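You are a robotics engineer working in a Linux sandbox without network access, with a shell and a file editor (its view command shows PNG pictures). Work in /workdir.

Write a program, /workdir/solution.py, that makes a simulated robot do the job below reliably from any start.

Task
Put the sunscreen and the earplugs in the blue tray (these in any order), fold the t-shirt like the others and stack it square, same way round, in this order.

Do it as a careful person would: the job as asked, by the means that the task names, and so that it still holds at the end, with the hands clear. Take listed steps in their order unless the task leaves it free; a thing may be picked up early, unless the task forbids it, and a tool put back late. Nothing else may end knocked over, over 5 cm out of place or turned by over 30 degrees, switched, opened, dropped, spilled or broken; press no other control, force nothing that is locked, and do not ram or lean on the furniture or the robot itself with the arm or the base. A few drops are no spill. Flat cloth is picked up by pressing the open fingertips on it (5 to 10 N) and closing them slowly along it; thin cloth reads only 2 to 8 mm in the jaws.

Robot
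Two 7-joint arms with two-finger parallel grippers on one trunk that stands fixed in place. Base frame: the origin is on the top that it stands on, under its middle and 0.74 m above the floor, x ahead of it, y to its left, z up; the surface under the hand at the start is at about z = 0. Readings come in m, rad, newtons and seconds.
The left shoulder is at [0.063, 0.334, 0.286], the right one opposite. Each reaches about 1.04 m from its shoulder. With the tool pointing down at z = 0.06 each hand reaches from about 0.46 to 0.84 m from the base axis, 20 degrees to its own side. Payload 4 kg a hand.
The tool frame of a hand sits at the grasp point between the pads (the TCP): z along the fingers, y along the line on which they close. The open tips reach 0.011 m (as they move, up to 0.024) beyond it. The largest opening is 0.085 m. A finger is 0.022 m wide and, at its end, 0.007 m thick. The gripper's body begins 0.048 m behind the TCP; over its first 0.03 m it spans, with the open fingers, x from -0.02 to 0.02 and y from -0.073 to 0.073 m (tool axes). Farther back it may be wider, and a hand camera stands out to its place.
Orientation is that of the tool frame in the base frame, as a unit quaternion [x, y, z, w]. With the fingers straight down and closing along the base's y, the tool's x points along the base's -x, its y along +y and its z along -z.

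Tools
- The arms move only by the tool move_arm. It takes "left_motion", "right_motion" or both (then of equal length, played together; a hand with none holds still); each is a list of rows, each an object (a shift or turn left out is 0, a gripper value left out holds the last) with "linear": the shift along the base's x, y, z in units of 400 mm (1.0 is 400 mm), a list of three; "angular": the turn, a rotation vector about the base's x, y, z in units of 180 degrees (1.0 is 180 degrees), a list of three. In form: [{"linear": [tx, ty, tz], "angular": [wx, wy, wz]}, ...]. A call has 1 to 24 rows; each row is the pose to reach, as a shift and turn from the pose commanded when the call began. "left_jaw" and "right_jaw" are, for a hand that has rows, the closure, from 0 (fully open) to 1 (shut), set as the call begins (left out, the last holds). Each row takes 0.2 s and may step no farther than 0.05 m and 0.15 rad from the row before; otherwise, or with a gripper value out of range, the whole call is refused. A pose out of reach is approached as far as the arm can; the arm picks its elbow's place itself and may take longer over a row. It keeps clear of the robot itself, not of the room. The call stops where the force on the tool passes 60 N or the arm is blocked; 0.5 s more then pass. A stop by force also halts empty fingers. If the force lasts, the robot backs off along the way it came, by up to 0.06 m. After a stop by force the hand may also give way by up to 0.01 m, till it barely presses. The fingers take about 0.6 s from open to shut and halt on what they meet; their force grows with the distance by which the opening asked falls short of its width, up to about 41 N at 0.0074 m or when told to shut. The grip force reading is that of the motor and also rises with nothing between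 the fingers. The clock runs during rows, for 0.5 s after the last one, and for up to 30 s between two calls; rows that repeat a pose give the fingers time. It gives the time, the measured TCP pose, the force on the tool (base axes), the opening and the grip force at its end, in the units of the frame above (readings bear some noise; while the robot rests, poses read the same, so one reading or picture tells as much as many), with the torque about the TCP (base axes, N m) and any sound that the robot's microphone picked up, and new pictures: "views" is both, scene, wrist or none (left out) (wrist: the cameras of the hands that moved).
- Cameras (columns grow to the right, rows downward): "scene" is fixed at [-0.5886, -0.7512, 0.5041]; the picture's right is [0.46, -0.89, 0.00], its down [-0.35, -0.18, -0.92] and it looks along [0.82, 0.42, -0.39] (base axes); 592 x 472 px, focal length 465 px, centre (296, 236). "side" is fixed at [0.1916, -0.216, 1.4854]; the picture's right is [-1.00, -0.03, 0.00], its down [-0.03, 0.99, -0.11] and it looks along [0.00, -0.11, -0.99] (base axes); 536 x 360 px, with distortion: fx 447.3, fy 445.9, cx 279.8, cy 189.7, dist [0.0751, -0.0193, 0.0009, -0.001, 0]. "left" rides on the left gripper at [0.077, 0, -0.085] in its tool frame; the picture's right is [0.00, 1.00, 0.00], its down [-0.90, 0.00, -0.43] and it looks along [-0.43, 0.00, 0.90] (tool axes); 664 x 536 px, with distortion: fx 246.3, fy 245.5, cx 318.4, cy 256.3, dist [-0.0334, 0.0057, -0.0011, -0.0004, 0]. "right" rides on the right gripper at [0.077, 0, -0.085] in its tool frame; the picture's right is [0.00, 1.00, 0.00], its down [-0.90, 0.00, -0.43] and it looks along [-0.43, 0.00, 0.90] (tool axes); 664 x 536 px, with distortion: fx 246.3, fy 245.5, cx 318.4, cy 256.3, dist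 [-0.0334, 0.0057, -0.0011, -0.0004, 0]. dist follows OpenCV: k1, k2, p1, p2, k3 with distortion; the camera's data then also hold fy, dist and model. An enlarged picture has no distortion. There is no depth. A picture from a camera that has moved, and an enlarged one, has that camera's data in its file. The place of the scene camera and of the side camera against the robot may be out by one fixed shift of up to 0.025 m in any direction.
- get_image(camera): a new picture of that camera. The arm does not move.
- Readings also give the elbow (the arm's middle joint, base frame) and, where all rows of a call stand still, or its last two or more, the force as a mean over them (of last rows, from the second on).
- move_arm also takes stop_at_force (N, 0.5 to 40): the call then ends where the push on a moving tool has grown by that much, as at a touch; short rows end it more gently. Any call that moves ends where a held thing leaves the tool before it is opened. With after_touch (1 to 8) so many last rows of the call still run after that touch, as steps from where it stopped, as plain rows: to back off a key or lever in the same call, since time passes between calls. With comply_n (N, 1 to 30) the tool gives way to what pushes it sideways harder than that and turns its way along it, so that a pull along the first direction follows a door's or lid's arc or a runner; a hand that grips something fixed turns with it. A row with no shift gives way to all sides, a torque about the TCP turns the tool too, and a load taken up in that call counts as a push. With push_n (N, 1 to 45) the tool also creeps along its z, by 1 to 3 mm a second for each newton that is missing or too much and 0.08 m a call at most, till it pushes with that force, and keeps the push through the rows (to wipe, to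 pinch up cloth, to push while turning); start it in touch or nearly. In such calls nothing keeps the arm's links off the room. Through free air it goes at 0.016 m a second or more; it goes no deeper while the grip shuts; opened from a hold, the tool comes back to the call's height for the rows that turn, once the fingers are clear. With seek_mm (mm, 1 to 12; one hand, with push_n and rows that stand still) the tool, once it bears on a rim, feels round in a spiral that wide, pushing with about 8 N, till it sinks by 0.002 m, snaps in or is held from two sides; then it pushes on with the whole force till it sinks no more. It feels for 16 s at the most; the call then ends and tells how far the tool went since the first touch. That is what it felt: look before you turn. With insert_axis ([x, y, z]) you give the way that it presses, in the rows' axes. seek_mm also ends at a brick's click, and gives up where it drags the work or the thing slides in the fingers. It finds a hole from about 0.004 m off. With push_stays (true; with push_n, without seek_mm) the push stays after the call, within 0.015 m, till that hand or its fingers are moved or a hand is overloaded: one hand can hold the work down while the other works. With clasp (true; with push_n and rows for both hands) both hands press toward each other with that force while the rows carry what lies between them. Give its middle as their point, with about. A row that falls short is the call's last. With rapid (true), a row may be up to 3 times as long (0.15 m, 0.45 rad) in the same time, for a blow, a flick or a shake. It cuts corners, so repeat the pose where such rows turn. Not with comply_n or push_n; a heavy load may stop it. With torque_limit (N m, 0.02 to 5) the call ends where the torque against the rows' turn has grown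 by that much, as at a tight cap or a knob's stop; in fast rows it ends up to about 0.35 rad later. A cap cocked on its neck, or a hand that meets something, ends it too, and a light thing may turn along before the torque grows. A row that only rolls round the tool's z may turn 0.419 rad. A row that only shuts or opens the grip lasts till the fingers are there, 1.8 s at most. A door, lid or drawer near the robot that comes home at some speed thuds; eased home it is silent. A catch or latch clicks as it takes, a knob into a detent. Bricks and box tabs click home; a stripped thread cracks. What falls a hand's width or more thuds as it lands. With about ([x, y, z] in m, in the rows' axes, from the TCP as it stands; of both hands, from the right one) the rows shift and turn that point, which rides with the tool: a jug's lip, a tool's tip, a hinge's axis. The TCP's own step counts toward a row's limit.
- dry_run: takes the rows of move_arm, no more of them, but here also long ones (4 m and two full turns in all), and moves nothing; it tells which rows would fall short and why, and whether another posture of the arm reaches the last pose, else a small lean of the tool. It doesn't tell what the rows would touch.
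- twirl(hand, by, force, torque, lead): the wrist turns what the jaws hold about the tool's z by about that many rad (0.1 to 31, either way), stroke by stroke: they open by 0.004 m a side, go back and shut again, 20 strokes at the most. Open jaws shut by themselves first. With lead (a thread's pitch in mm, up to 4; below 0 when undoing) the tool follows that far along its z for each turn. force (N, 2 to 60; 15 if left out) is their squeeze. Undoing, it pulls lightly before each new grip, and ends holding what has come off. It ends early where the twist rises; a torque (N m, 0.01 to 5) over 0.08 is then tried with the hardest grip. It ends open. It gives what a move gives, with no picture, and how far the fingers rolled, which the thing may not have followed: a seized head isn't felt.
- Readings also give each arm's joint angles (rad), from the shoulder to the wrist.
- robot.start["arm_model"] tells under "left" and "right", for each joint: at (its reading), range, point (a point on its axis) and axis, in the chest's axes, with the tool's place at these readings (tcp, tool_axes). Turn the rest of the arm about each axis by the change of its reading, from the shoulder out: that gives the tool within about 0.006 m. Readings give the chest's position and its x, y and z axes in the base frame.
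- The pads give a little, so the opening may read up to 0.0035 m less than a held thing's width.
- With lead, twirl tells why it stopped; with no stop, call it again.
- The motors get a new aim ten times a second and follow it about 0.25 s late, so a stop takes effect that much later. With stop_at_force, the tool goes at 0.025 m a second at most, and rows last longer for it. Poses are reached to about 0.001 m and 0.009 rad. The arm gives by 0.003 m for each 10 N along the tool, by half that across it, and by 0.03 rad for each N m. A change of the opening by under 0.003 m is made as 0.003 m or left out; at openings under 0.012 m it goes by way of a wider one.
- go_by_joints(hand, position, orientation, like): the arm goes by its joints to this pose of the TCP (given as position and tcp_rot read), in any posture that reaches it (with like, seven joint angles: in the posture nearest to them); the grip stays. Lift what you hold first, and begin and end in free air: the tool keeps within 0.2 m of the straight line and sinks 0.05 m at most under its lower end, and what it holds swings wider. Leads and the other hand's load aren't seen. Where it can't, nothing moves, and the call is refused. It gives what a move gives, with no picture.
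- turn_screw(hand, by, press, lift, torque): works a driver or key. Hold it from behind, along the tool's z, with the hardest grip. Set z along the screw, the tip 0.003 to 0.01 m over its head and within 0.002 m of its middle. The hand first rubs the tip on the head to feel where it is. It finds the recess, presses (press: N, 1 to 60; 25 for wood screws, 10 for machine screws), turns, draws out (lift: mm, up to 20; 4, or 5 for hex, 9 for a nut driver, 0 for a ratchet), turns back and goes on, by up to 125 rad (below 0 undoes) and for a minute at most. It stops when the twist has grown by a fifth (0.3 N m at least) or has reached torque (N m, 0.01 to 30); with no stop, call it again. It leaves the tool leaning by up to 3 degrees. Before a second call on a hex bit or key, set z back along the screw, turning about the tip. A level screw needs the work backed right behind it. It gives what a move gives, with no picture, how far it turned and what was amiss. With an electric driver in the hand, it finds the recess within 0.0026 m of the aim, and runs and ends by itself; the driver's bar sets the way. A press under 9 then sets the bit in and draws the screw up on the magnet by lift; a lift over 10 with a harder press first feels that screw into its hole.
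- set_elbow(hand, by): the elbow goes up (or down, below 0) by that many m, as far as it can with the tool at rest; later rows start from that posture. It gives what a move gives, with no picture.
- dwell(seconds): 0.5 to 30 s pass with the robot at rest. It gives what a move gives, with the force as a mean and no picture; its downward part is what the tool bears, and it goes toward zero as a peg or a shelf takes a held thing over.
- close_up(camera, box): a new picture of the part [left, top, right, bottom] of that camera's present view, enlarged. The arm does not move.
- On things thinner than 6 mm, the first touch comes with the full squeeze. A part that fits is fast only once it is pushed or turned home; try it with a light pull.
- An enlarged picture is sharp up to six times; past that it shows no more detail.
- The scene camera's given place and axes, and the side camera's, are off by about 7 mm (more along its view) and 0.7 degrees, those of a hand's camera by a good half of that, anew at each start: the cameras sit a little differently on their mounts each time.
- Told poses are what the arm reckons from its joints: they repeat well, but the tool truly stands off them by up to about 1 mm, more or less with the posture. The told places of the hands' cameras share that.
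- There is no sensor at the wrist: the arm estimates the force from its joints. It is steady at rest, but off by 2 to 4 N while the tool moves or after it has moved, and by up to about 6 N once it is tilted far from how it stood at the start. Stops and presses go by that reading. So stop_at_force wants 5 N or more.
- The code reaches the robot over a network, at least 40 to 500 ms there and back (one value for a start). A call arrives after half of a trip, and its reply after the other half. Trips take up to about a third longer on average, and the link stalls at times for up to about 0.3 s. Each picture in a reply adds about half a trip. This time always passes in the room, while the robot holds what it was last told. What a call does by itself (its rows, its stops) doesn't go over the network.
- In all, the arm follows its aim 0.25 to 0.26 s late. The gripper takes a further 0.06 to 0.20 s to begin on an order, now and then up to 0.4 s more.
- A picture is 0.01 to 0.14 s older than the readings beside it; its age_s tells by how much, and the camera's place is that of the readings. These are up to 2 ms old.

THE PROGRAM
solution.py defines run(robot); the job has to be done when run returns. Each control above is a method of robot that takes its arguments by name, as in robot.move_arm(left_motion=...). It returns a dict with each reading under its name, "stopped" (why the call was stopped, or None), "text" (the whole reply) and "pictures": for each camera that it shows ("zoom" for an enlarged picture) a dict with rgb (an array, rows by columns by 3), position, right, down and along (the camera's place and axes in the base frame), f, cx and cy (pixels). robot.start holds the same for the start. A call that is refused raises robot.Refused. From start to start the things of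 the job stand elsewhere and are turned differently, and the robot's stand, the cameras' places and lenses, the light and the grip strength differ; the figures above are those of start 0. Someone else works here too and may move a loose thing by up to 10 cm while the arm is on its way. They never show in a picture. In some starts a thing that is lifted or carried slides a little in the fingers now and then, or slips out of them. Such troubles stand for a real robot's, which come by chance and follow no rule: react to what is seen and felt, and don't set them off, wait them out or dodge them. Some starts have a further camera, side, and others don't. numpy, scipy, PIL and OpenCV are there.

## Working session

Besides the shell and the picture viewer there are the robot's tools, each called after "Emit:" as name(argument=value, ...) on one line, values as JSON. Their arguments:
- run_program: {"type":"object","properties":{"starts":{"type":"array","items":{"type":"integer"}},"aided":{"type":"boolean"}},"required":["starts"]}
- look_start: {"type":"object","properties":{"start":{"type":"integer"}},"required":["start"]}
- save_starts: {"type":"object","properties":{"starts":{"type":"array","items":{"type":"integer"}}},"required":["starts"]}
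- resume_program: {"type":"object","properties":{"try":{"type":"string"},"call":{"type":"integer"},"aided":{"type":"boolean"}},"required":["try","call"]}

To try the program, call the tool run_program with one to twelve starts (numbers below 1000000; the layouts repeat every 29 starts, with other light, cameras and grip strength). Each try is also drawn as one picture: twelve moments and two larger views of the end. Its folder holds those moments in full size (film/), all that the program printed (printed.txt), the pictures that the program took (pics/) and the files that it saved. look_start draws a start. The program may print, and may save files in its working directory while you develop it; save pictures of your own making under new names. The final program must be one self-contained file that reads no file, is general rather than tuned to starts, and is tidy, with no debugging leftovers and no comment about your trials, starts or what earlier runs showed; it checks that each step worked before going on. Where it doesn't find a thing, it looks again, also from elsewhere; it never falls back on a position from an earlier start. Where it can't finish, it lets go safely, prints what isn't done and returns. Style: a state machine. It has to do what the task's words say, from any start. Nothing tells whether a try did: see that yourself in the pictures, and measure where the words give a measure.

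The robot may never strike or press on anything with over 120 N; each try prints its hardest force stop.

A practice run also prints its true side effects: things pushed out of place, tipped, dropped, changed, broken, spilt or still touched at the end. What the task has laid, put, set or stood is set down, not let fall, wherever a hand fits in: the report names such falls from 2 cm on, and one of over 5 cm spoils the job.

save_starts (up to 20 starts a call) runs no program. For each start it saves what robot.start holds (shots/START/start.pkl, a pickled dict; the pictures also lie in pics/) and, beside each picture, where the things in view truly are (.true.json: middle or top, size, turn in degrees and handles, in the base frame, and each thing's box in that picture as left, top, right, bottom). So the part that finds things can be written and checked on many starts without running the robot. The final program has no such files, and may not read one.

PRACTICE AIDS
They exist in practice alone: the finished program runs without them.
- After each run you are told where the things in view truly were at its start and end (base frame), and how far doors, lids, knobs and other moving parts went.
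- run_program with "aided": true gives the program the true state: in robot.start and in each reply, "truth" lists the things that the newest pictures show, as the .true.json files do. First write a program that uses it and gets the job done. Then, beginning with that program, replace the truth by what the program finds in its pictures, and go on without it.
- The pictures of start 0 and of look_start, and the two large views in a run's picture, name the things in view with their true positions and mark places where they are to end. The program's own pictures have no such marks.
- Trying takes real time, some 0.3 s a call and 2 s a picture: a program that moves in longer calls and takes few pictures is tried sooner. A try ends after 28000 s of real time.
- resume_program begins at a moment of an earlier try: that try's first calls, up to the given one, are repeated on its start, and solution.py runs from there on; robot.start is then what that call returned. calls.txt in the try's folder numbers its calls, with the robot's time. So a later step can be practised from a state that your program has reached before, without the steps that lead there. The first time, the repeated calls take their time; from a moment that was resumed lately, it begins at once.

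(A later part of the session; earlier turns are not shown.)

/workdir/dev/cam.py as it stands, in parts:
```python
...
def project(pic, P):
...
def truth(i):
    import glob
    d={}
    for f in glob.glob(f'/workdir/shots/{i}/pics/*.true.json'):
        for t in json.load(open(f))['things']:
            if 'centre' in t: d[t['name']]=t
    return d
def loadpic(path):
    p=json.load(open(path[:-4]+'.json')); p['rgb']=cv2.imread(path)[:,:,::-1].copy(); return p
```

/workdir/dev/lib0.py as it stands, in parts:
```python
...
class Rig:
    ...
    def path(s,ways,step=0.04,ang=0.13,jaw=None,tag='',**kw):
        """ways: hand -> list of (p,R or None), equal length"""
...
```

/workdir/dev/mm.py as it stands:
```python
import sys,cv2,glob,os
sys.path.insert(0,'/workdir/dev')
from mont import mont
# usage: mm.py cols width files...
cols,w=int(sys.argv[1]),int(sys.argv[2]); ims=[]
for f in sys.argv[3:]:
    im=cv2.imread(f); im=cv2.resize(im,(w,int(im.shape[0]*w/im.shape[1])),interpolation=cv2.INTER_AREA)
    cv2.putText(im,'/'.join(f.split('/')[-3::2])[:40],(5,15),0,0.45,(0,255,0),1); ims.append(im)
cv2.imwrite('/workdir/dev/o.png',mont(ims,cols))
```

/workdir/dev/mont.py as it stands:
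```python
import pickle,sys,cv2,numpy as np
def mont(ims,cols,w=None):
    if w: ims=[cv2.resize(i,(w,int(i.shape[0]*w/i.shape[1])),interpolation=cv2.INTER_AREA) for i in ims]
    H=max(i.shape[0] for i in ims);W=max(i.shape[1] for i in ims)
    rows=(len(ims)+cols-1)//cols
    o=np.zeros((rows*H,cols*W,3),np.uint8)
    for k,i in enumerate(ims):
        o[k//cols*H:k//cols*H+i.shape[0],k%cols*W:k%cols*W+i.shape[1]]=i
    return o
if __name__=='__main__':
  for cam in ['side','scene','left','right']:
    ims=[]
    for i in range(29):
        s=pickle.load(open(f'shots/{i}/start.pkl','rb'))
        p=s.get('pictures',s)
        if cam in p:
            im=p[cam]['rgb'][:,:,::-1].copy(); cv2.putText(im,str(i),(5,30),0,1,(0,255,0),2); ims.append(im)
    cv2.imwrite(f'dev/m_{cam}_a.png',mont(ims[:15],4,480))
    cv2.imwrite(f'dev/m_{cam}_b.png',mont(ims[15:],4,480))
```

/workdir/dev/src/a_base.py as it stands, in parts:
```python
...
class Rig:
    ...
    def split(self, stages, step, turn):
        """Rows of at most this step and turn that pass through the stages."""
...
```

Emit:
run_program(starts=[23,14,10,20,8,25,6,3,0,2,11,18], aided=true)

```text
start 23: the program ran to its end; ended at 77 s after 36 calls; force stops 0; side effects: none; picture: runs/011_start23/film.png
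truly, at the start (base frame, m): sunscreen middle [0.008, 0.213, 0.056], turned 94.0 degrees; blue tray top [0.44, -0.33, 0.004], turned 90.0 degrees; earplugs middle [0.233, -0.234, 0.023], turned 128.0 degrees; orange t-shirt middle [0.434, 0.14, 0.011], its own corners (two of the hem, then the upper outer ends) [[0.662, -0.144, 0.002], [0.64, 0.333, 0.001], [0.32, 0.507, 0.009], [0.351, -0.182, 0.001]], the middle of its top edge [0.238, 0.174, 0.002], 65% lying open; blue tray middle [0.44, -0.33, 0.02], turned 90.0 degrees
truly, at the end (base frame, m): sunscreen middle [0.385, -0.355, 0.06], turned -11.0 degrees; blue tray top [0.44, -0.33, 0.004], turned 90.0 degrees; earplugs middle [0.495, -0.329, 0.027], turned 98.0 degrees; orange t-shirt middle [0.434, 0.14, 0.011], its own corners (two of the hem, then the upper outer ends) [[0.662, -0.144, 0.002], [0.64, 0.333, 0.001], [0.32, 0.507, 0.009], [0.351, -0.182, 0.001]], the middle of its top edge [0.238, 0.174, 0.002], 65% lying open; blue tray middle [0.44, -0.33, 0.02], turned 90.0 degrees; folded orange t-shirt middle [0.401, 0.714, 0.029], turned 102.0 degrees; folded orange t-shirt middle [0.405, 0.721, 0.01], turned 100.0 degrees
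sunscreen True True 0.0416 0.0416 -0.0009 [ 0.385 -0.355  0.06 ] 0
earplugs True True 0.0499 0.0499 -0.0001 [ 0.495 -0.329  0.027] 0

start 14: the program ran to its end; ended at 109 s after 40 calls; force stops 0; side effects: none; picture: runs/011_start14/film.png
truly, at the start (base frame, m): sunscreen middle [0.022, 0.198, 0.056], turned 144.0 degrees; blue tray top [0.44, -0.33, 0.004], turned 90.0 degrees; earplugs middle [0.014, -0.175, 0.023], turned -158.0 degrees; orange t-shirt middle [0.426, 0.123, 0.011], its own corners (two of the hem, then the upper outer ends) [[0.651, -0.163, 0.002], [0.634, 0.314, 0.001], [0.316, 0.491, 0.009], [0.34, -0.199, 0.001]], the middle of its top edge [0.23, 0.159, 0.002], 65% lying open; blue tray middle [0.44, -0.33, 0.02], turned 90.0 degrees
truly, at the end (base frame, m): sunscreen middle [0.386, -0.355, 0.06], turned 54.0 degrees; blue tray top [0.44, -0.33, 0.004], turned 90.0 degrees; earplugs middle [0.495, -0.329, 0.027], turned 157.0 degrees; orange t-shirt middle [0.426, 0.123, 0.011], its own corners (two of the hem, then the upper outer ends) [[0.651, -0.163, 0.002], [0.634, 0.314, 0.001], [0.316, 0.491, 0.009], [0.34, -0.199, 0.001]], the middle of its top edge [0.23, 0.159, 0.002], 65% lying open; blue tray middle [0.44, -0.33, 0.02], turned 90.0 degrees; folded orange t-shirt middle [0.426, 0.73, 0.029], turned 91.0 degrees; folded orange t-shirt middle [0.431, 0.736, 0.01], turned 88.0 degrees
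sunscreen True True 0.0416 0.0416 -0.0001 [ 0.385 -0.355  0.06 ] 0
earplugs True True 0.0499 0.0499 0.0005 [ 0.495 -0.329  0.027] 0

start 10: the program ran to its end; ended at 99 s after 36 calls; force stops 0; side effects: none; picture: runs/011_start10/film.png
truly, at the start (base frame, m): sunscreen middle [0.027, 0.188, 0.056], turned 127.0 degrees; blue tray top [0.44, -0.33, 0.004], turned 90.0 degrees; earplugs middle [0.173, -0.218, 0.023], turned 42.0 degrees; orange t-shirt middle [0.396, 0.137, 0.011], its own corners (two of the hem, then the upper outer ends) [[0.625, -0.146, 0.002], [0.601, 0.331, 0.001], [0.281, 0.504, 0.009], [0.314, -0.185, 0.001]], the middle of its top edge [0.199, 0.171, 0.002], 65% lying open; blue tray middle [0.44, -0.33, 0.02], turned 90.0 degrees
truly, at the end (base frame, m): sunscreen middle [0.385, -0.354, 0.06], turned 37.0 degrees; blue tray top [0.44, -0.33, 0.004], turned 90.0 degrees; earplugs middle [0.495, -0.33, 0.027], turned -3.0 degrees; orange t-shirt middle [0.396, 0.137, 0.011], its own corners (two of the hem, then the upper outer ends) [[0.625, -0.146, 0.002], [0.601, 0.331, 0.001], [0.281, 0.504, 0.009], [0.314, -0.185, 0.001]], the middle of its top edge [0.199, 0.171, 0.002], 65% lying open; blue tray middle [0.44, -0.33, 0.02], turned 90.0 degrees; folded orange t-shirt middle [0.472, 0.705, 0.029], turned 95.0 degrees; folded orange t-shirt middle [0.477, 0.711, 0.01], turned 93.0 degrees
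sunscreen True True 0.0416 0.0416 0.0003 [ 0.385 -0.354  0.06 ] 0
earplugs True True 0.0504 0.0504 0.0005 [ 0.495 -0.33   0.027] 0

start 20: the program ran to its end; ended at 96 s after 40 calls; force stops 0; side effects: none; picture: runs/011_start20/film.png
truly, at the start (base frame, m): sunscreen middle [0.04, 0.106, 0.056], turned 115.0 degrees; blue tray top [0.44, -0.33, 0.004], turned 90.0 degrees; earplugs middle [0.01, -0.218, 0.023], turned -114.0 degrees; orange t-shirt middle [0.415, 0.121, 0.011], its own corners (two of the hem, then the upper outer ends) [[0.664, -0.144, 0.002], [0.604, 0.329, 0.001], [0.272, 0.478, 0.009], [0.357, -0.207, 0.001]], the middle of its top edge [0.216, 0.139, 0.002], 66% lying open; blue tray middle [0.44, -0.33, 0.02], turned 90.0 degrees
truly, at the end (base frame, m): sunscreen middle [0.385, -0.354, 0.06], turned 25.0 degrees; blue tray top [0.44, -0.33, 0.004], turned 90.0 degrees; earplugs middle [0.496, -0.329, 0.027], turned 171.0 degrees; orange t-shirt middle [0.415, 0.121, 0.011], its own corners (two of the hem, then the upper outer ends) [[0.664, -0.144, 0.002], [0.604, 0.329, 0.001], [0.272, 0.478, 0.009], [0.357, -0.207, 0.001]], the middle of its top edge [0.216, 0.139, 0.002], 66% lying open; blue tray middle [0.44, -0.33, 0.02], turned 90.0 degrees; folded orange t-shirt middle [0.372, 0.73, 0.029], turned 88.0 degrees; folded orange t-shirt middle [0.377, 0.735, 0.01], turned 86.0 degrees
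sunscreen True True 0.0414 0.0414 -0.0004 [ 0.385 -0.354  0.06 ] 0
earplugs True True 0.0502 0.0502 0.0008 [ 0.496 -0.329  0.027] 0

start 8: the program ran to its end; ended at 86 s after 36 calls; force stops 0; side effects: none; picture: runs/011_start8/film.png
truly, at the start (base frame, m): sunscreen middle [0.04, -0.235, 0.056], turned -150.0 degrees; blue tray top [0.39, -0.68, 0.004], turned 90.0 degrees; earplugs middle [0.057, -0.75, 0.023], turned -5.0 degrees; orange t-shirt middle [0.367, -0.202, 0.011], its own corners (two of the hem, then the upper outer ends) [[0.606, -0.476, 0.002], [0.564, 0.0, 0.002], [0.237, 0.16, 0.009], [0.297, -0.528, 0.001]], the middle of its top edge [0.168, -0.176, 0.002], 66% lying open; blue tray middle [0.39, -0.68, 0.02], turned 90.0 degrees
truly, at the end (base frame, m): sunscreen middle [0.335, -0.704, 0.06], turned 75.0 degrees; blue tray top [0.39, -0.68, 0.004], turned 90.0 degrees; earplugs middle [0.446, -0.68, 0.027], turned 70.0 degrees; orange t-shirt middle [0.367, -0.202, 0.011], its own corners (two of the hem, then the upper outer ends) [[0.606, -0.476, 0.002], [0.564, 0.0, 0.002], [0.237, 0.16, 0.009], [0.297, -0.528, 0.001]], the middle of its top edge [0.168, -0.176, 0.002], 66% lying open; blue tray middle [0.39, -0.68, 0.02], turned 90.0 degrees; folded orange t-shirt middle [0.392, 0.384, 0.029], turned 87.0 degrees; folded orange t-shirt middle [0.398, 0.389, 0.01], turned 84.0 degrees
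sunscreen True True 0.0415 0.0415 0.0002 [ 0.335 -0.704  0.06 ] 0
earplugs True True 0.0499 0.0499 0.0007 [ 0.446 -0.68   0.027] 0

start 25: the program ran to its end; ended at 83 s after 35 calls; force stops 0; side effects: none; picture: runs/011_start25/film.png
truly, at the start (base frame, m): sunscreen middle [0.072, -0.633, 0.056], turned -28.0 degrees; blue tray top [0.39, -0.78, 0.004], turned 90.0 degrees; earplugs middle [0.072, -0.723, 0.023], turned 24.0 degrees; orange t-shirt middle [0.375, -0.318, 0.011], its own corners (two of the hem, then the upper outer ends) [[0.613, -0.593, 0.002], [0.573, -0.117, 0.001], [0.246, 0.044, 0.009], [0.304, -0.644, 0.001]], the middle of its top edge [0.177, -0.292, 0.002], 65% lying open; blue tray middle [0.39, -0.78, 0.02], turned 90.0 degrees; folded orange t-shirt middle [0.338, 0.236, 0.029], turned 95.0 degrees; folded orange t-shirt middle [0.343, 0.242, 0.01], turned 92.0 degrees
truly, at the end (base frame, m): sunscreen middle [0.334, -0.806, 0.06], turned 2.0 degrees; blue tray top [0.39, -0.78, 0.004], turned 90.0 degrees; earplugs middle [0.443, -0.781, 0.027], turned 99.0 degrees; orange t-shirt middle [0.375, -0.318, 0.011], its own corners (two of the hem, then the upper outer ends) [[0.613, -0.593, 0.002], [0.573, -0.117, 0.001], [0.246, 0.044, 0.009], [0.304, -0.644, 0.001]], the middle of its top edge [0.177, -0.292, 0.002], 65% lying open; blue tray middle [0.39, -0.78, 0.02], turned 90.0 degrees
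sunscreen True True 0.0417 0.0417 0.0008 [ 0.334 -0.806  0.06 ] 0
earplugs True True 0.0501 0.0501 0.0013 [ 0.443 -0.781  0.027] 0

start 6: the program ran to its end; ended at 99 s after 36 calls; force stops 0; side effects: none; picture: runs/011_start6/film.png
truly, at the start (base frame, m): sunscreen middle [0.088, 0.222, 0.056], turned -18.0 degrees; blue tray top [0.44, -0.43, 0.004], turned 90.0 degrees; earplugs middle [0.112, -0.066, 0.023], turned 114.0 degrees; orange t-shirt middle [0.441, 0.028, 0.011], its own corners (two of the hem, then the upper outer ends) [[0.672, -0.252, 0.002], [0.643, 0.225, 0.001], [0.321, 0.394, 0.009], [0.362, -0.295, 0.001]], the middle of its top edge [0.243, 0.06, 0.002], 65% lying open; blue tray middle [0.44, -0.43, 0.02], turned 90.0 degrees
truly, at the end (base frame, m): sunscreen middle [0.385, -0.455, 0.06], turned -109.0 degrees; blue tray top [0.44, -0.43, 0.004], turned 90.0 degrees; earplugs middle [0.495, -0.431, 0.027], turned 115.0 degrees; orange t-shirt middle [0.441, 0.028, 0.011], its own corners (two of the hem, then the upper outer ends) [[0.672, -0.252, 0.002], [0.643, 0.225, 0.001], [0.321, 0.394, 0.009], [0.362, -0.295, 0.001]], the middle of its top edge [0.243, 0.06, 0.002], 65% lying open; blue tray middle [0.44, -0.43, 0.02], turned 90.0 degrees; folded orange t-shirt middle [0.365, 0.62, 0.029], turned 94.0 degrees; folded orange t-shirt middle [0.37, 0.626, 0.01], turned 91.0 degrees
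sunscreen True True 0.0417 0.0417 0.0005 [ 0.385 -0.455  0.06 ] 0
earplugs True True 0.0504 0.0504 0.0001 [ 0.495 -0.431  0.027] 0

start 3: the program ran to its end; ended at 82 s after 36 calls; force stops 0; side effects: none; picture: runs/011_start3/film.png
truly, at the start (base frame, m): sunscreen middle [0.163, 0.118, 0.056], turned -116.0 degrees; blue tray top [0.44, -0.33, 0.004], turned 90.0 degrees; earplugs middle [0.014, 0.165, 0.023], turned 28.0 degrees; orange t-shirt middle [0.417, 0.148, 0.011], its own corners (two of the hem, then the upper outer ends) [[0.656, -0.126, 0.002], [0.614, 0.35, 0.002], [0.287, 0.51, 0.009], [0.347, -0.178, 0.001]], the middle of its top edge [0.218, 0.174, 0.002], 66% lying open; blue tray middle [0.44, -0.33, 0.02], turned 90.0 degrees
truly, at the end (base frame, m): sunscreen middle [0.385, -0.355, 0.06], turned 169.0 degrees; blue tray top [0.44, -0.33, 0.004], turned 90.0 degrees; earplugs middle [0.496, -0.33, 0.027], turned -92.0 degrees; orange t-shirt middle [0.417, 0.148, 0.011], its own corners (two of the hem, then the upper outer ends) [[0.656, -0.126, 0.002], [0.614, 0.35, 0.002], [0.287, 0.51, 0.009], [0.347, -0.178, 0.001]], the middle of its top edge [0.218, 0.174, 0.002], 66% lying open; blue tray middle [0.44, -0.33, 0.02], turned 90.0 degrees; folded orange t-shirt middle [0.406, 0.734, 0.029], turned 97.0 degrees; folded orange t-shirt middle [0.411, 0.741, 0.01], turned 94.0 degrees
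sunscreen True True 0.0415 0.0415 0.0003 [ 0.385 -0.355  0.06 ] 0
earplugs True True 0.0505 0.0505 0.0004 [ 0.496 -0.33   0.027] 0

start 0: the program ran to its end; ended at 95 s after 36 calls; force stops 0; side effects: none; picture: runs/011_start0/film.png
truly, at the start (base frame, m): sunscreen middle [0.085, -0.174, 0.056], turned 50.0 degrees; blue tray top [0.44, -0.73, 0.004], turned 90.0 degrees; earplugs middle [0.081, -0.612, 0.023], turned 139.0 degrees; orange t-shirt middle [0.414, -0.278, 0.011], its own corners (two of the hem, then the upper outer ends) [[0.64, -0.563, 0.002], [0.62, -0.086, 0.001], [0.301, 0.089, 0.009], [0.329, -0.6, 0.001]], the middle of its top edge [0.217, -0.243, 0.002], 65% lying open; blue tray middle [0.44, -0.73, 0.02], turned 90.0 degrees; folded orange t-shirt middle [0.365, 0.308, 0.029], turned 92.0 degrees
truly, at the end (base frame, m): sunscreen middle [0.385, -0.754, 0.06], turned -114.0 degrees; blue tray top [0.44, -0.73, 0.004], turned 90.0 degrees; earplugs middle [0.496, -0.73, 0.027], turned -146.0 degrees; orange t-shirt middle [0.414, -0.278, 0.011], its own corners (two of the hem, then the upper outer ends) [[0.64, -0.563, 0.002], [0.62, -0.086, 0.001], [0.301, 0.089, 0.009], [0.329, -0.6, 0.001]], the middle of its top edge [0.217, -0.243, 0.002], 65% lying open; blue tray middle [0.44, -0.73, 0.02], turned 90.0 degrees
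sunscreen True True 0.0418 0.0418 0.0002 [ 0.385 -0.754  0.06 ] 0
earplugs True True 0.0504 0.0504 -0.0 [ 0.496 -0.73   0.027] 0

start 2: the program ran to its end; ended at 109 s after 35 calls; force stops 0; side effects: none; picture: runs/011_start2/film.png
truly, at the start (base frame, m): sunscreen middle [0.059, -0.099, 0.056], turned 32.0 degrees; blue tray top [0.44, -0.43, 0.004], turned 90.0 degrees; earplugs middle [0.181, -0.278, 0.023], turned 151.0 degrees; orange t-shirt middle [0.433, 0.035, 0.011], its own corners (two of the hem, then the upper outer ends) [[0.665, -0.246, 0.002], [0.637, 0.231, 0.001], [0.315, 0.401, 0.009], [0.354, -0.288, 0.001]], the middle of its top edge [0.236, 0.067, 0.002], 65% lying open; blue tray middle [0.44, -0.43, 0.02], turned 90.0 degrees; padlock middle [0.08, -0.17, 0.008], turned -93.0 degrees
truly, at the end (base frame, m): sunscreen middle [0.383, -0.455, 0.06], turned -73.0 degrees; blue tray top [0.44, -0.43, 0.004], turned 90.0 degrees; earplugs middle [0.494, -0.43, 0.027], turned 120.0 degrees; orange t-shirt middle [0.433, 0.035, 0.011], its own corners (two of the hem, then the upper outer ends) [[0.665, -0.246, 0.002], [0.637, 0.231, 0.001], [0.315, 0.401, 0.009], [0.354, -0.288, 0.001]], the middle of its top edge [0.236, 0.067, 0.002], 65% lying open; blue tray middle [0.44, -0.43, 0.02], turned 90.0 degrees; folded orange t-shirt middle [0.469, 0.633, 0.029], turned 99.0 degrees; folded orange t-shirt middle [0.474, 0.64, 0.01], turned 96.0 degrees
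sunscreen True True 0.042 0.042 0.0004 [ 0.383 -0.455  0.06 ] 0
earplugs True True 0.0501 0.0501 0.0015 [ 0.494 -0.43   0.027] 0

start 11: the program ran to its end; ended at 63 s after 30 calls; force stops 0; side effects: none; picture: runs/011_start11/film.png
truly, at the start (base frame, m): sunscreen middle [0.17, -0.387, 0.056], turned 78.0 degrees; blue tray top [0.44, -0.73, 0.004], turned 90.0 degrees; earplugs middle [0.107, -0.592, 0.023], turned -154.0 degrees; orange t-shirt middle [0.417, -0.252, 0.011], its own corners (two of the hem, then the upper outer ends) [[0.656, -0.526, 0.002], [0.614, -0.05, 0.002], [0.287, 0.11, 0.009], [0.347, -0.578, 0.001]], the middle of its top edge [0.218, -0.226, 0.002], 66% lying open; padlock middle [0.08, -0.47, 0.008], turned -93.0 degrees; folded orange t-shirt middle [0.438, 0.328, 0.029], turned 96.0 degrees; folded orange t-shirt middle [0.442, 0.334, 0.01], turned 93.0 degrees
truly, at the end (base frame, m): sunscreen middle [0.387, -0.755, 0.06], turned 108.0 degrees; blue tray top [0.44, -0.73, 0.004], turned 90.0 degrees; earplugs middle [0.211, -0.776, 0.023], turned -176.0 degrees; orange t-shirt middle [0.417, -0.252, 0.011], its own corners (two of the hem, then the upper outer ends) [[0.656, -0.526, 0.002], [0.614, -0.05, 0.002], [0.287, 0.11, 0.009], [0.347, -0.578, 0.001]], the middle of its top edge [0.218, -0.226, 0.002], 66% lying open; blue tray middle [0.44, -0.73, 0.02], turned 90.0 degrees
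sunscreen True True 0.0422 0.0414 0.0006 [ 0.387 -0.755  0.06 ] 0
lost earplugs 0.05 0.0

start 18: the program ran to its end; ended at 70 s after 30 calls; force stops 0; side effects: none; picture: runs/011_start18/film.png
truly, at the start (base frame, m): sunscreen middle [0.153, 0.155, 0.056], turned 80.0 degrees; blue tray top [0.44, -0.33, 0.004], turned 90.0 degrees; earplugs middle [0.081, 0.061, 0.023], turned -14.0 degrees; orange t-shirt middle [0.404, 0.13, 0.011], its own corners (two of the hem, then the upper outer ends) [[0.638, -0.149, 0.002], [0.606, 0.328, 0.001], [0.282, 0.495, 0.009], [0.328, -0.194, 0.001]], the middle of its top edge [0.207, 0.16, 0.002], 65% lying open; blue tray middle [0.44, -0.33, 0.02], turned 90.0 degrees
truly, at the end (base frame, m): sunscreen middle [0.386, -0.355, 0.06], turned 5.0 degrees; blue tray top [0.44, -0.33, 0.004], turned 90.0 degrees; earplugs middle [0.085, 0.156, 0.023], turned -15.0 degrees; orange t-shirt middle [0.404, 0.13, 0.011], its own corners (two of the hem, then the upper outer ends) [[0.638, -0.149, 0.002], [0.606, 0.328, 0.001], [0.282, 0.495, 0.009], [0.328, -0.194, 0.001]], the middle of its top edge [0.207, 0.16, 0.002], 65% lying open; blue tray middle [0.44, -0.33, 0.02], turned 90.0 degrees; folded orange t-shirt middle [0.395, 0.715, 0.029], turned 81.0 degrees; folded orange t-shirt middle [0.402, 0.72, 0.01], turned 79.0 degrees
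sunscreen True True 0.0416 0.0416 -0.0006 [ 0.386 -0.355  0.06 ] 0
lost earplugs 0.0 0.0
```

```bash
cd /workdir; cut -c1-250 runs/011_start14/log.txt; tail -12 runs/011_start18/log.txt | cut -c1-300; tail -8 runs/011_start11/log.txt | cut -c1-400; grep -h "refused\|short" runs/011*/log.txt | cut -c1-250 | head -20; python dev/mm.py 4 450 $(ls runs/011_start14/pics/*_{left,right}.png | grep -v 000_ | sort | head -16)
```

```text
[0 t=0.0 w=0] | l [0.44, 0.133, 0.28] F[0.0, 0.0, 0.0] o85.1 g0 | r [0.37, -0.274, 0.336] F[0.0, 0.0, 0.0] o85.1 g0 
[1 t=6.5 w=8] | l [0.45, 0.55, 0.42] F[0.5, -0.6, 0.5] o85.1 g0 | r [0.37, -0.274, 0.336] F[-0.1, 0.0, 0.0] o85.1 g0 
      like [-0.51, 0.33, -0.0, 1.09, 0.0, 1.72, 0.51] got [-0.517, 0.332, 0.005, 1.094, -0.005, 1.717, 0.522]
[2 t=14.0 w=18] | l [0.45, 0.55, 0.42] F[0.5, -0.6, 0.5] o85.1 g0 | r [0.45, -0.58, 0.42] F[0.0, 1.7, -0.3] o85.1 g0 
      like [-0.57, 0.37, 0.0, 1.03, 0.0, 1.74, 0.57] got [-0.571, 0.372, 0.007, 1.033, -0.005, 1.735, 0.581]
[3 t=14.9 w=22] | l [0.45, 0.55, 0.42] F[1.2, -1.8, 0.8] o85.1 g0 | r [0.45, -0.58, 0.42] F[-0.2, 0.6, -0.2] o85.1 g0 
      survey True
[4 t=18.2 w=29] | l [0.45, 0.181, 0.42] F[1.5, -0.2, 1.4] o85.1 g0 | r [0.45, -0.2, 0.42] F[-0.6, 1.0, -1.4] o85.1 g0 
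      survey True
[5 t=21.2 w=35] | l [0.27, 0.15, 0.32] F[0.9, -0.2, 0.9] o85.1 g0 | r [0.271, -0.15, 0.32] F[0.4, 1.2, -0.4] o85.1 g0 
      survey True
[6 t=25.7 w=43] | l [0.361, 0.4, 0.38] F[0.1, -0.5, 0.2] o85.1 g0 | r [0.27, -0.579, 0.341] F[0.0, 1.0, -0.6] o85.1 g0 
      survey True
      {'sunscreen': [0.022, 0.198, 0.056], 'earplugs': [0.014, -0.175, 0.023], 'orange t-shirt': [0.426, 0.123, 0.011], 'blue tray': [0.44, -0.33, 0.02], 'folded orange t-shirt': [0.426, 0.73, 0.029], 'padlock': [0.08, -0.07, 0.008]}
[7 t=28.6 w=46] | l [0.4, 0.659, 0.351] F[0.2, -0.9, 0.3] o85.1 g0 | r [0.27, -0.579, 0.341] F[-0.3, 1.3, -0.7] o85.1 g0 
      grasp 15.673778730997626 [-0.1294, 0.2241, -0.9659] [0.483, -0.8365, -0.2588]
[8 t=38.2 w=56] | l [0.4, 0.659, 0.351] F[0.1, -1.0, 0.3] o85.1 g0 | r [0.033, 0.179, 0.21] F[0.7, 0.4, 1.1] o85.1 g0 
      like [1.54, 0.42, 0.0, 1.69, -0.19, 0.81, -2.47] got [1.529, 0.419, -0.01, 1.688, -0.183, 0.824, -2.471]
      dry every row is in reach
      dry every row is in reach
      place -90 [0.385, -0.355, 0.078]
[10 t=40.0 w=63] | l [0.4, 0.659, 0.351] F[0.1, -1.0, 0.3] o85.1 g0 | r [0.033, 0.18, 0.155] F[-0.1, -0.4, -0.3] o85.1 g0 
[11 t=44.3 w=67] | l [0.4, 0.659, 0.351] F[0.1, -1.0, 0.3] o85.1 g0 | r [0.022, 0.198, 0.074] F[0.7, 2.2, -0.8] o85.1 g0 
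[12 t=46.3 w=70] | l [0.4, 0.659, 0.351] F[0.1, -1.0, 0.3] o85.1 g0 | r [0.022, 0.198, 0.074] F[0.8, 2.2, -0.7] o41.6 g28 
[13 t=49.6 w=79] | l [0.4, 0.659, 0.351] F[0.1, -1.0, 0.3] o85.1 g0 | r [0.344, -0.002, 0.149] F[0.0, 2.0, -2.8] o41.6 g28 
[14 t=53.0 w=87] | l [0.4, 0.659, 0.351] F[0.1, -0.9, 0.3] o85.1 g0 | r [0.385, -0.355, 0.149] F[0.7, 3.5, -1.3] o41.6 g28 
[15 t=54.2 w=89] | l [0.4, 0.659, 0.351] F[0.1, -1.0, 0.3] o85.1 g0 | r [0.385, -0.355, 0.1] F[1.0, 3.1, -1.5] o41.6 g28 
[16 t=56.2 w=93] | l [0.4, 0.659, 0.351] F[0.1, -0.9, 0.3] o85.1 g0 | r [0.385, -0.355, 0.078] F[0.8, 1.5, 1.1] o41.6 g28 stopped in row 1 (right hand): the force on the tool changed by as much as was asked; the commanded pose now lies on the row's l
[17 t=57.8 w=95] | l [0.4, 0.659, 0.351] F[0.1, -1.0, 0.3] o85.1 g0 | r [0.385, -0.355, 0.078] F[1.2, 1.8, -0.1] o60.0 g0 
[18 t=59.8 w=97] | l [0.4, 0.659, 0.351] F[0.1, -1.0, 0.3] o85.1 g0 | r [0.365, -0.366, 0.25] F[0.9, 2.5, -1.2] o60.0 g0 
[19 t=67.2 w=104] | l [0.4, 0.659, 0.351] F[0.1, -1.0, 0.3] o85.1 g0 | r [0.44, -0.329, 0.3] F[-0.1, 1.7, -0.2] o60.0 g0 
      like [0.0, 0.19, 0.0, 1.67, 0.0, 1.28, 0.0] got [0.042, 0.187, 0.052, 1.674, -0.009, 1.281, 0.014]
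[20 t=68.4 w=107] | l [0.4, 0.659, 0.351] F[0.0, -1.0, 0.4] o85.1 g0 | r [0.44, -0.329, 0.3] F[-0.1, 1.7, -0.1] o85.1 g0 
      grasp 25.087661860180294 [0.433, -0.25, -0.866] [-0.75, 0.433, -0.5]
[21 t=77.6 w=117] | l [0.4, 0.659, 0.351] F[0.1, -0.9, 0.3] o85.1 g0 | r [-0.023, -0.154, 0.21] F[-0.5, 2.2, -0.7] o85.1 g0 
      like [2.28, 0.25, -0.0, 2.07, 0.17, 1.32, 0.25] got [2.231, 0.253, -0.052, 2.073, 0.185, 1.319, 0.244]
      dry every row is in reach
      grasp 25.56225767299939 [0.483, -0.1294, -0.866] [-0.8365, 0.2241, -0.5]
[22 t=79.4 w=120] | l [0.4, 0.659, 0.351] F[0.0, -0.8, 0.3] o85.1 g0 | r [-0.027, -0.163, 0.21] F[0.6, 2.7, -0.3] o85.1 g0 
      like [2.42, 0.21, 0.0, 2.13, 0.23, 1.28, 0.33] got [2.361, 0.215, -0.065, 2.128, 0.243, 1.288, 0.326]
      dry every row is in reach
      grasp 25.656602217435786 [-0.3536, -0.3536, -0.866] [0.6124, 0.6124, -0.5]
[23 t=83.6 w=125] | l [0.4, 0.659, 0.351] F[0.0, -0.9, 0.3] o85.1 g0 | r [0.045, -0.144, 0.21] F[-2.7, -1.5, 1.2] o85.1 g0 
      like [1.26, 0.2, 0.0, 2.14, -0.24, 1.28, -0.35] got [1.223, 0.204, -0.037, 2.142, -0.237, 1.278, -0.353]
      dry every row is in reach
      dry every row is in reach
      place -45 [0.495, -0.33, 0.036]
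[25 t=85.6 w=131] | l [0.4, 0.659, 0.351] F[0.0, -0.9, 0.4] o85.1 g0 | r [0.044, -0.145, 0.106] F[-2.1, -0.4, 0.5] o85.1 g0 
[26 t=89.8 w=137] | l [0.4, 0.659, 0.351] F[0.1, -1.0, 0.4] o85.1 g0 | r [0.014, -0.176, 0.032] F[-2.7, -1.4, 0.2] o85.1 g0 
[27 t=91.6 w=141] | l [0.4, 0.659, 0.351] F[0.1, -0.9, 0.4] o85.1 g0 | r [0.014, -0.176, 0.033] F[-3.1, -0.9, 0.9] o49.9 g29 
[28 t=96.7 w=149] | l [0.4, 0.659, 0.351] F[0.1, -1.0, 0.4] o85.1 g0 | r [0.494, -0.331, 0.107] F[-1.4, 1.0, 0.7] o49.9 g29 
[29 t=98.0 w=151] | l [0.4, 0.659, 0.351] F[0.0, -1.0, 0.4] o85.1 g0 | r [0.494, -0.33, 0.058] F[-1.4, -1.6, 0.6] o49.9 g29 
[30 t=100.0 w=154] | l [0.4, 0.659, 0.351] F[0.1, -1.0, 0.4] o85.1 g0 | r [0.494, -0.33, 0.036] F[-0.7, -0.5, 1.4] o49.9 g29 stopped in row 1 (right hand): the force on the tool changed by as much as was asked; the commanded pose now lies on the row'
[31 t=101.3 w=155] | l [0.4, 0.659, 0.351] F[0.1, -0.9, 0.4] o85.1 g0 | r [0.494, -0.33, 0.036] F[-0.3, -0.5, 0.8] o68.5 g0 
[32 t=104.3 w=158] | l [0.4, 0.659, 0.351] F[0.1, -1.0, 0.4] o85.1 g0 | r [0.538, -0.33, 0.25] F[-0.1, -0.4, 0.3] o68.5 g0 
[33 t=107.3 w=161] | l [0.4, 0.659, 0.351] F[0.1, -0.9, 0.4] o85.1 g0 | r [0.44, -0.329, 0.299] F[0.6, 2.1, -0.5] o68.5 g0 
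      like [0.0, 0.19, 0.0, 1.67, 0.0, 1.28, 0.0] got [0.014, 0.188, 0.017, 1.676, -0.002, 1.278, 0.002]
[34 t=108.4 w=164] | l [0.4, 0.659, 0.351] F[0.1, -0.9, 0.4] o85.1 g0 | r [0.44, -0.329, 0.299] F[0.6, 2.1, -0.5] o85.1 g0 
[19 t=51.6 w=88] | l [0.4, 0.659, 0.351] F[0.9, 1.7, -1.4] o85.2 g0 | r [0.44, -0.33, 0.3] F[-1.6, 1.7, 2.5] o84.8 g0 
      grasp 22.53366727530495 [-0.1294, -0.2241, -0.9659] [0.483, 0.8365, -0.2588]
[20 t=56.5 w=95] | l [0.4, 0.659, 0.351] F[0.9, 1.7, -1.4] o85.2 g0 | r [0.091, 0.08, 0.21] F[1.2, -0.6, 0.1] o84.8 g0 
      like [1.42, 0.51, 0.0, 1.54, -0.1, 1.34, -0.34] got [1.389, 0.513, -0.047, 1.536, -0.077, 1.339, -0.354]
      dry every row is in reach
      dry every row is in reach
      place -75 [0.495, -0.33, 0.036]
[22 t=58.1 w=100] | l [0.4, 0.659, 0.351] F[0.9, 1.7, -1.4] o85.2 g0 | r [0.092, 0.08, 0.114] F[-2.2, -0.6, 4.0] o84.8 g0 
[23 t=62.1 w=104] | l [0.4, 0.659, 0.351] F[1.0, 1.7, -1.4] o85.2 g0 | r [0.082, 0.06, 0.032] F[0.0, 0.7, 3.0] o84.8 g0 
[24 t=63.8 w=106] | l [0.4, 0.659, 0.351] F[0.9, 1.6, -1.5] o85.2 g0 | r [0.082, 0.06, 0.032] F[0.1, 0.8, 3.0] o0.0 g29 
[25 t=68.8 w=114] | l [0.4, 0.659, 0.351] F[0.9, 1.5, -1.5] o85.2 g0 | r [0.495, -0.33, 0.172] F[-2.1, 1.6, -0.5] o0.0 g29 
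[26 t=70.0 w=118] | l [0.4, 0.659, 0.351] F[0.9, 1.6, -1.5] o85.2 g0 | r [0.496, -0.33, 0.301] F[-0.1, 1.7, 1.5] o85.2 g0 
      dry every row is in reach
      dry every row is in reach
      place 60 [0.495, -0.73, 0.036]
[22 t=52.3 w=91] | l [0.4, 0.66, 0.35] F[1.5, -0.4, 0.2] o85.1 g0 | r [0.106, -0.592, 0.117] F[-2.2, -3.5, -2.0] o85.1 g0 
[23 t=56.3 w=97] | l [0.4, 0.66, 0.35] F[1.6, -0.3, 0.3] o85.1 g0 | r [0.107, -0.592, 0.032] F[0.0, -2.4, 0.4] o85.1 g0 
[24 t=58.2 w=100] | l [0.4, 0.66, 0.35] F[1.6, -0.4, 0.3] o85.1 g0 | r [0.107, -0.592, 0.032] F[0.1, -2.3, 0.3] o50.0 g44 
[25 t=60.8 w=106] | l [0.4, 0.66, 0.35] F[1.3, -0.4, 0.6] o85.1 g0 | r [0.246, -0.791, 0.106] F[-3.0, -0.3, -0.2] o0.0 g35 stopped in row 10 (right hand): the held thing left the tool; the commanded pose is now the measured one stopped in row 10 (right hand): the held thing left the tool; the commanded pose is now the measured one
[26 t=62.4 w=110] | l [0.4, 0.66, 0.351] F[1.4, -0.5, 0.6] o85.1 g0 | r [0.245, -0.791, 0.3] F[-1.1, -1.6, -1.0] o84.7 g0 
      refused it found no way there; nothing moved
[18 t=56.0 w=89] | l [0.4, 0.66, 0.35] F[1.7, -0.8, -1.4] o85.2 g0 | r [0.365, -0.736, 0.244] F[-0.7, 3.0, -1.1] o59.5 g0  right hand out of reach, approached as far as the arm can: row 7 (row 7: joint 6 at its end (1 is at the shoulder); short by 0.
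```

View /workdir/dev/o.png

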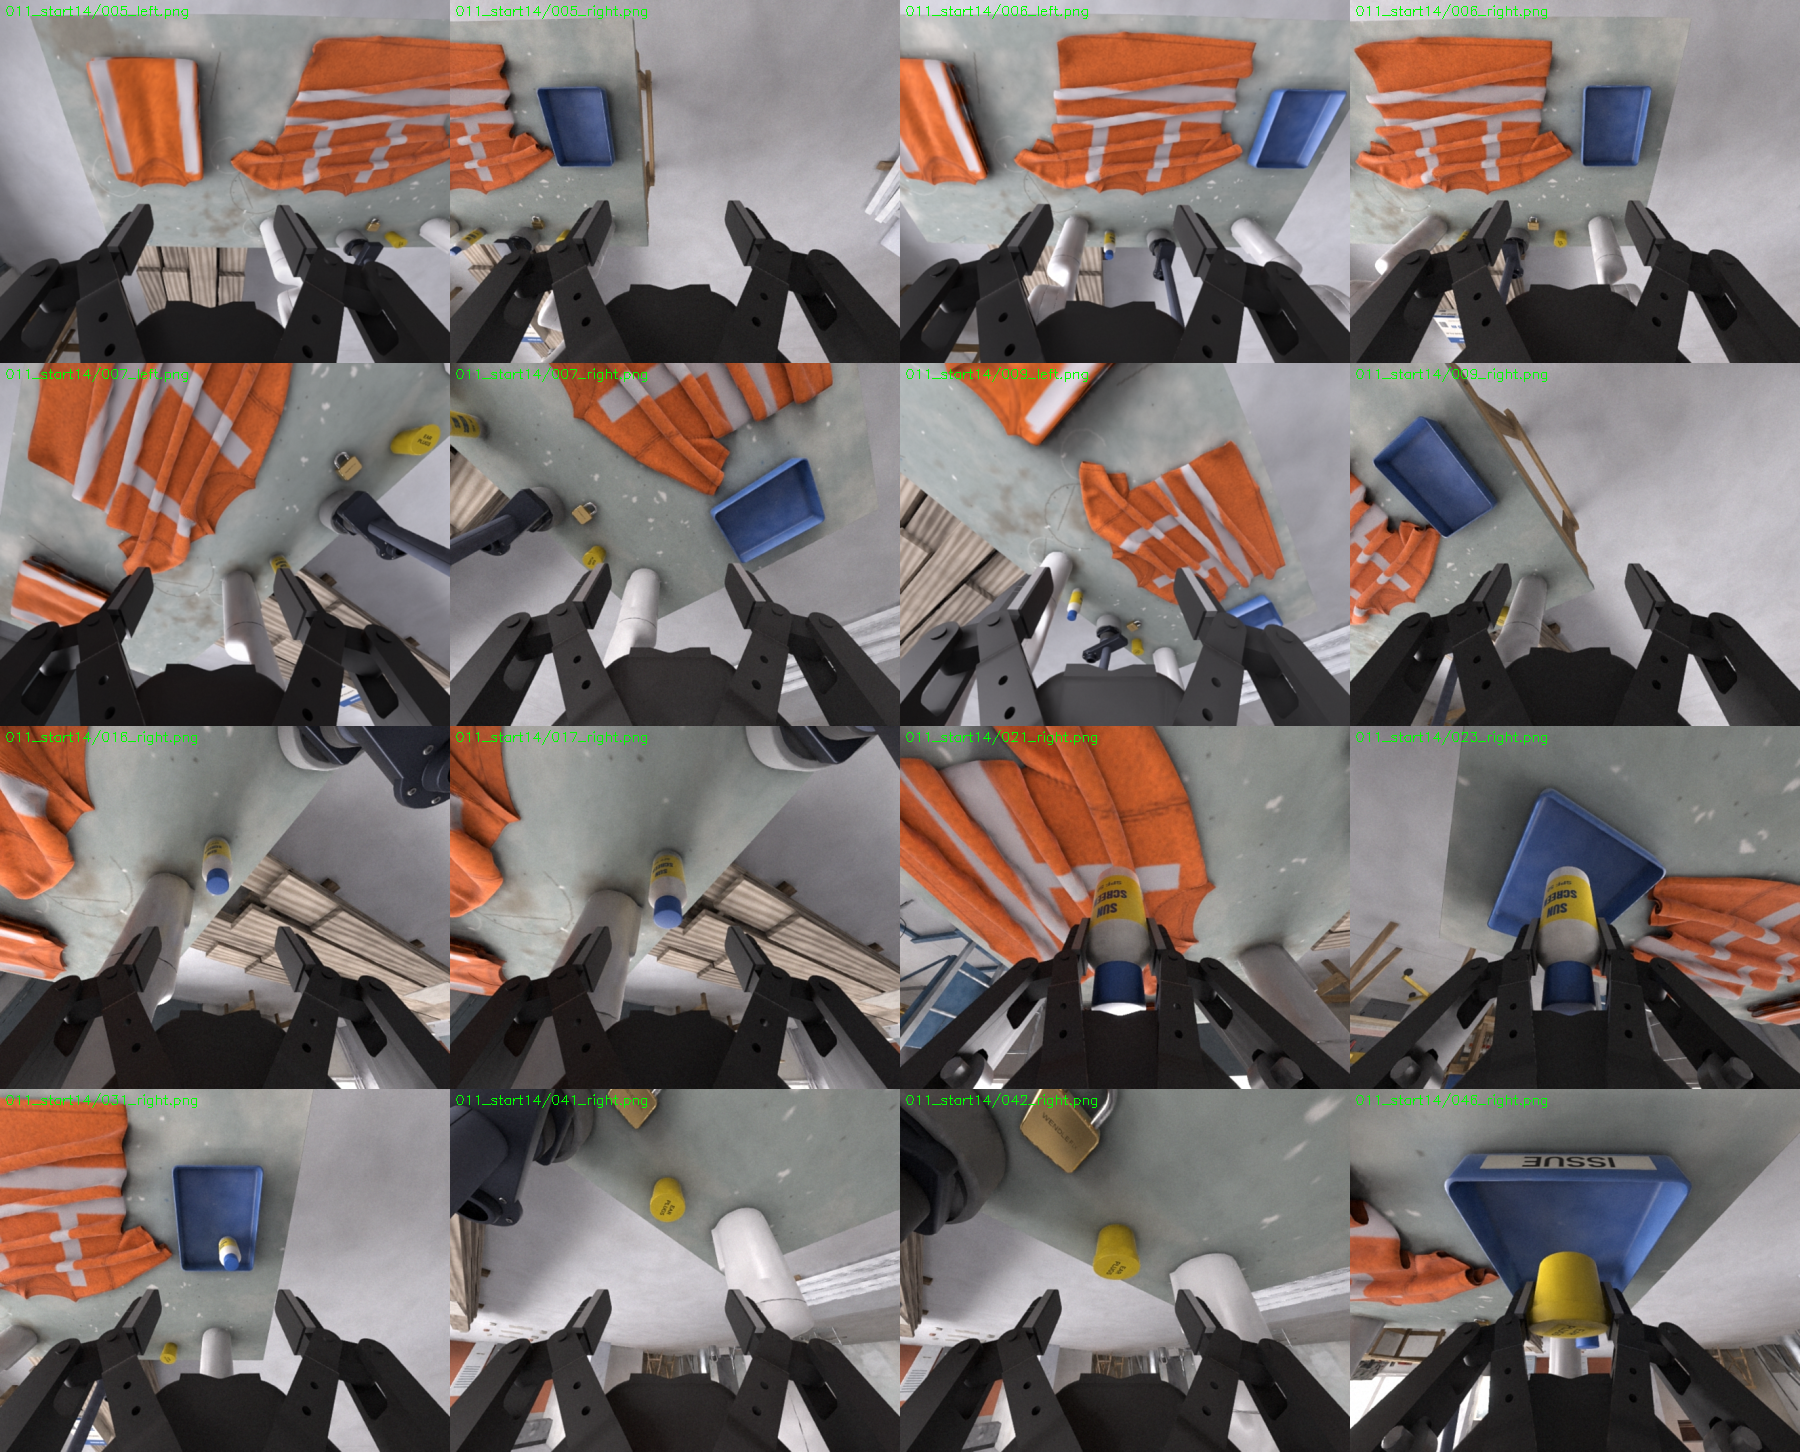

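```bash
cd /workdir; cat > dev/stats.py <<'E'
import sys,glob; sys.path.insert(0,'dev')
from cam import *
def samp(p,P,r=1):
    u,v=project(p,np.array(P,float)); u=int(round(float(u))); v=int(round(float(v)))
    if 4<u<660 and 4<v<285: return np.median(p['rgb'][v-r:v+r+1,u-r:u+r+1].reshape(-1,3),0)
def hsv(c): 
    h=cv2.cvtColor(np.float32([[c]])/255,cv2.COLOR_RGB2HSV)[0,0]; return h
import collections
D=collections.defaultdict(list)
for d in sorted(glob.glob('runs/011_*')):
    i=int(d.split('start')[1])%29; T=truth(i)
    for f in sorted(glob.glob(d+'/pics/*_left.png')+glob.glob(d+'/pics/*_right.png'))[2:10]:
        p=loadpic(f); sx,sy,_=T['sunscreen']['centre']; ex,ey,_=T['earplugs']['centre']; n=T['orange t-shirt']; hr=n['own_corners'][0]
        ty={0:-.73,11:-.73,8:-.68,25:-.78,2:-.43,6:-.43}.get(i,-.33); tx=0.39 if i in(8,25) else 0.44
        tab=[samp(p,[x,y,0],2) for x,y in ((0.2,ty-0.1),(0.18,ty+0.1),(0.17,ty+0.35),(0.5,ty+0.78),(0.15,ty+0.8),(0.6,ty))]; tab=[t for t in tab if t is not None]
        for k,P in (('cap',(sx,sy,0.104)),('label',(sx,sy,0.02)),('tub',(ex,ey,0.018)),('lock',(tx-0.36,ty+0.26,0.014)),('tray',(tx,ty,0.004)),('shirt',(hr[0]-0.04,hr[1]+0.1,0)),('shirt2',(n['neck'][0]+0.06,n['neck'][1],0.005))):
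            c=samp(p,P)
            if c is not None: D[k].append((*hsv(c),i))
        for t in tab: D['table'].append((*hsv(t),i))
for k,v in D.items():
    v=np.array(v); print(k,len(v)); 
    for j,n in enumerate('HSV'): print('  ',n,np.round(np.percentile(v[:,j],[0,3,10,50,90,97,100]),2))
E
python dev/stats.py; python dev/mm.py 4 450 runs/011_start*/pics/007_right.png
```

```text
shirt2 60
   H [14.32 15.37 16.01 17.89 19.1  19.54 20.27]
   S [0.63 0.66 0.67 0.74 0.78 0.8  0.81]
   V [0.36 0.44 0.46 0.59 0.76 0.89 0.99]
table 158
   H [ 15.    26.82  37.83 144.   193.83 200.   205.71]
   S [0.01 0.01 0.02 0.05 0.12 0.22 0.76]
   V [0.43 0.49 0.53 0.61 0.73 0.78 0.86]
tray 52
   H [218.25 219.74 220.34 222.16 224.32 225.02 225.82]
   S [0.41 0.43 0.44 0.53 0.55 0.57 0.59]
   V [0.36 0.38 0.4  0.46 0.53 0.57 0.58]
shirt 54
   H [16.42 16.88 17.39 18.79 19.96 20.51 20.68]
   S [0.67 0.67 0.69 0.74 0.77 0.78 0.79]
   V [0.55 0.59 0.63 0.74 0.86 0.94 0.99]
cap 9
   H [215.48 216.27 218.13 220.21 220.96 221.19 221.29]
   S [0.48 0.51 0.58 0.65 0.69 0.7  0.71]
   V [0.54 0.55 0.58 0.71 0.78 0.8  0.8 ]
label 15
   H [ 34.43  37.45  42.59  50.1   65.54 142.18 195.  ]
   S [0.09 0.13 0.19 0.53 0.74 0.82 0.87]
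   V [0.17 0.18 0.21 0.55 0.82 0.83 0.83]
tub 19
   H [43.61 45.14 47.14 48.86 51.71 53.17 53.54]
   S [0.75 0.76 0.78 0.81 0.83 0.84 0.86]
   V [0.4  0.43 0.56 0.67 0.85 0.92 1.  ]
lock 16
   H [34.09 34.36 35.56 37.97 42.22 43.7  43.75]
   S [0.37 0.37 0.38 0.44 0.5  0.51 0.52]
   V [0.24 0.28 0.35 0.55 0.62 0.66 0.69]
```

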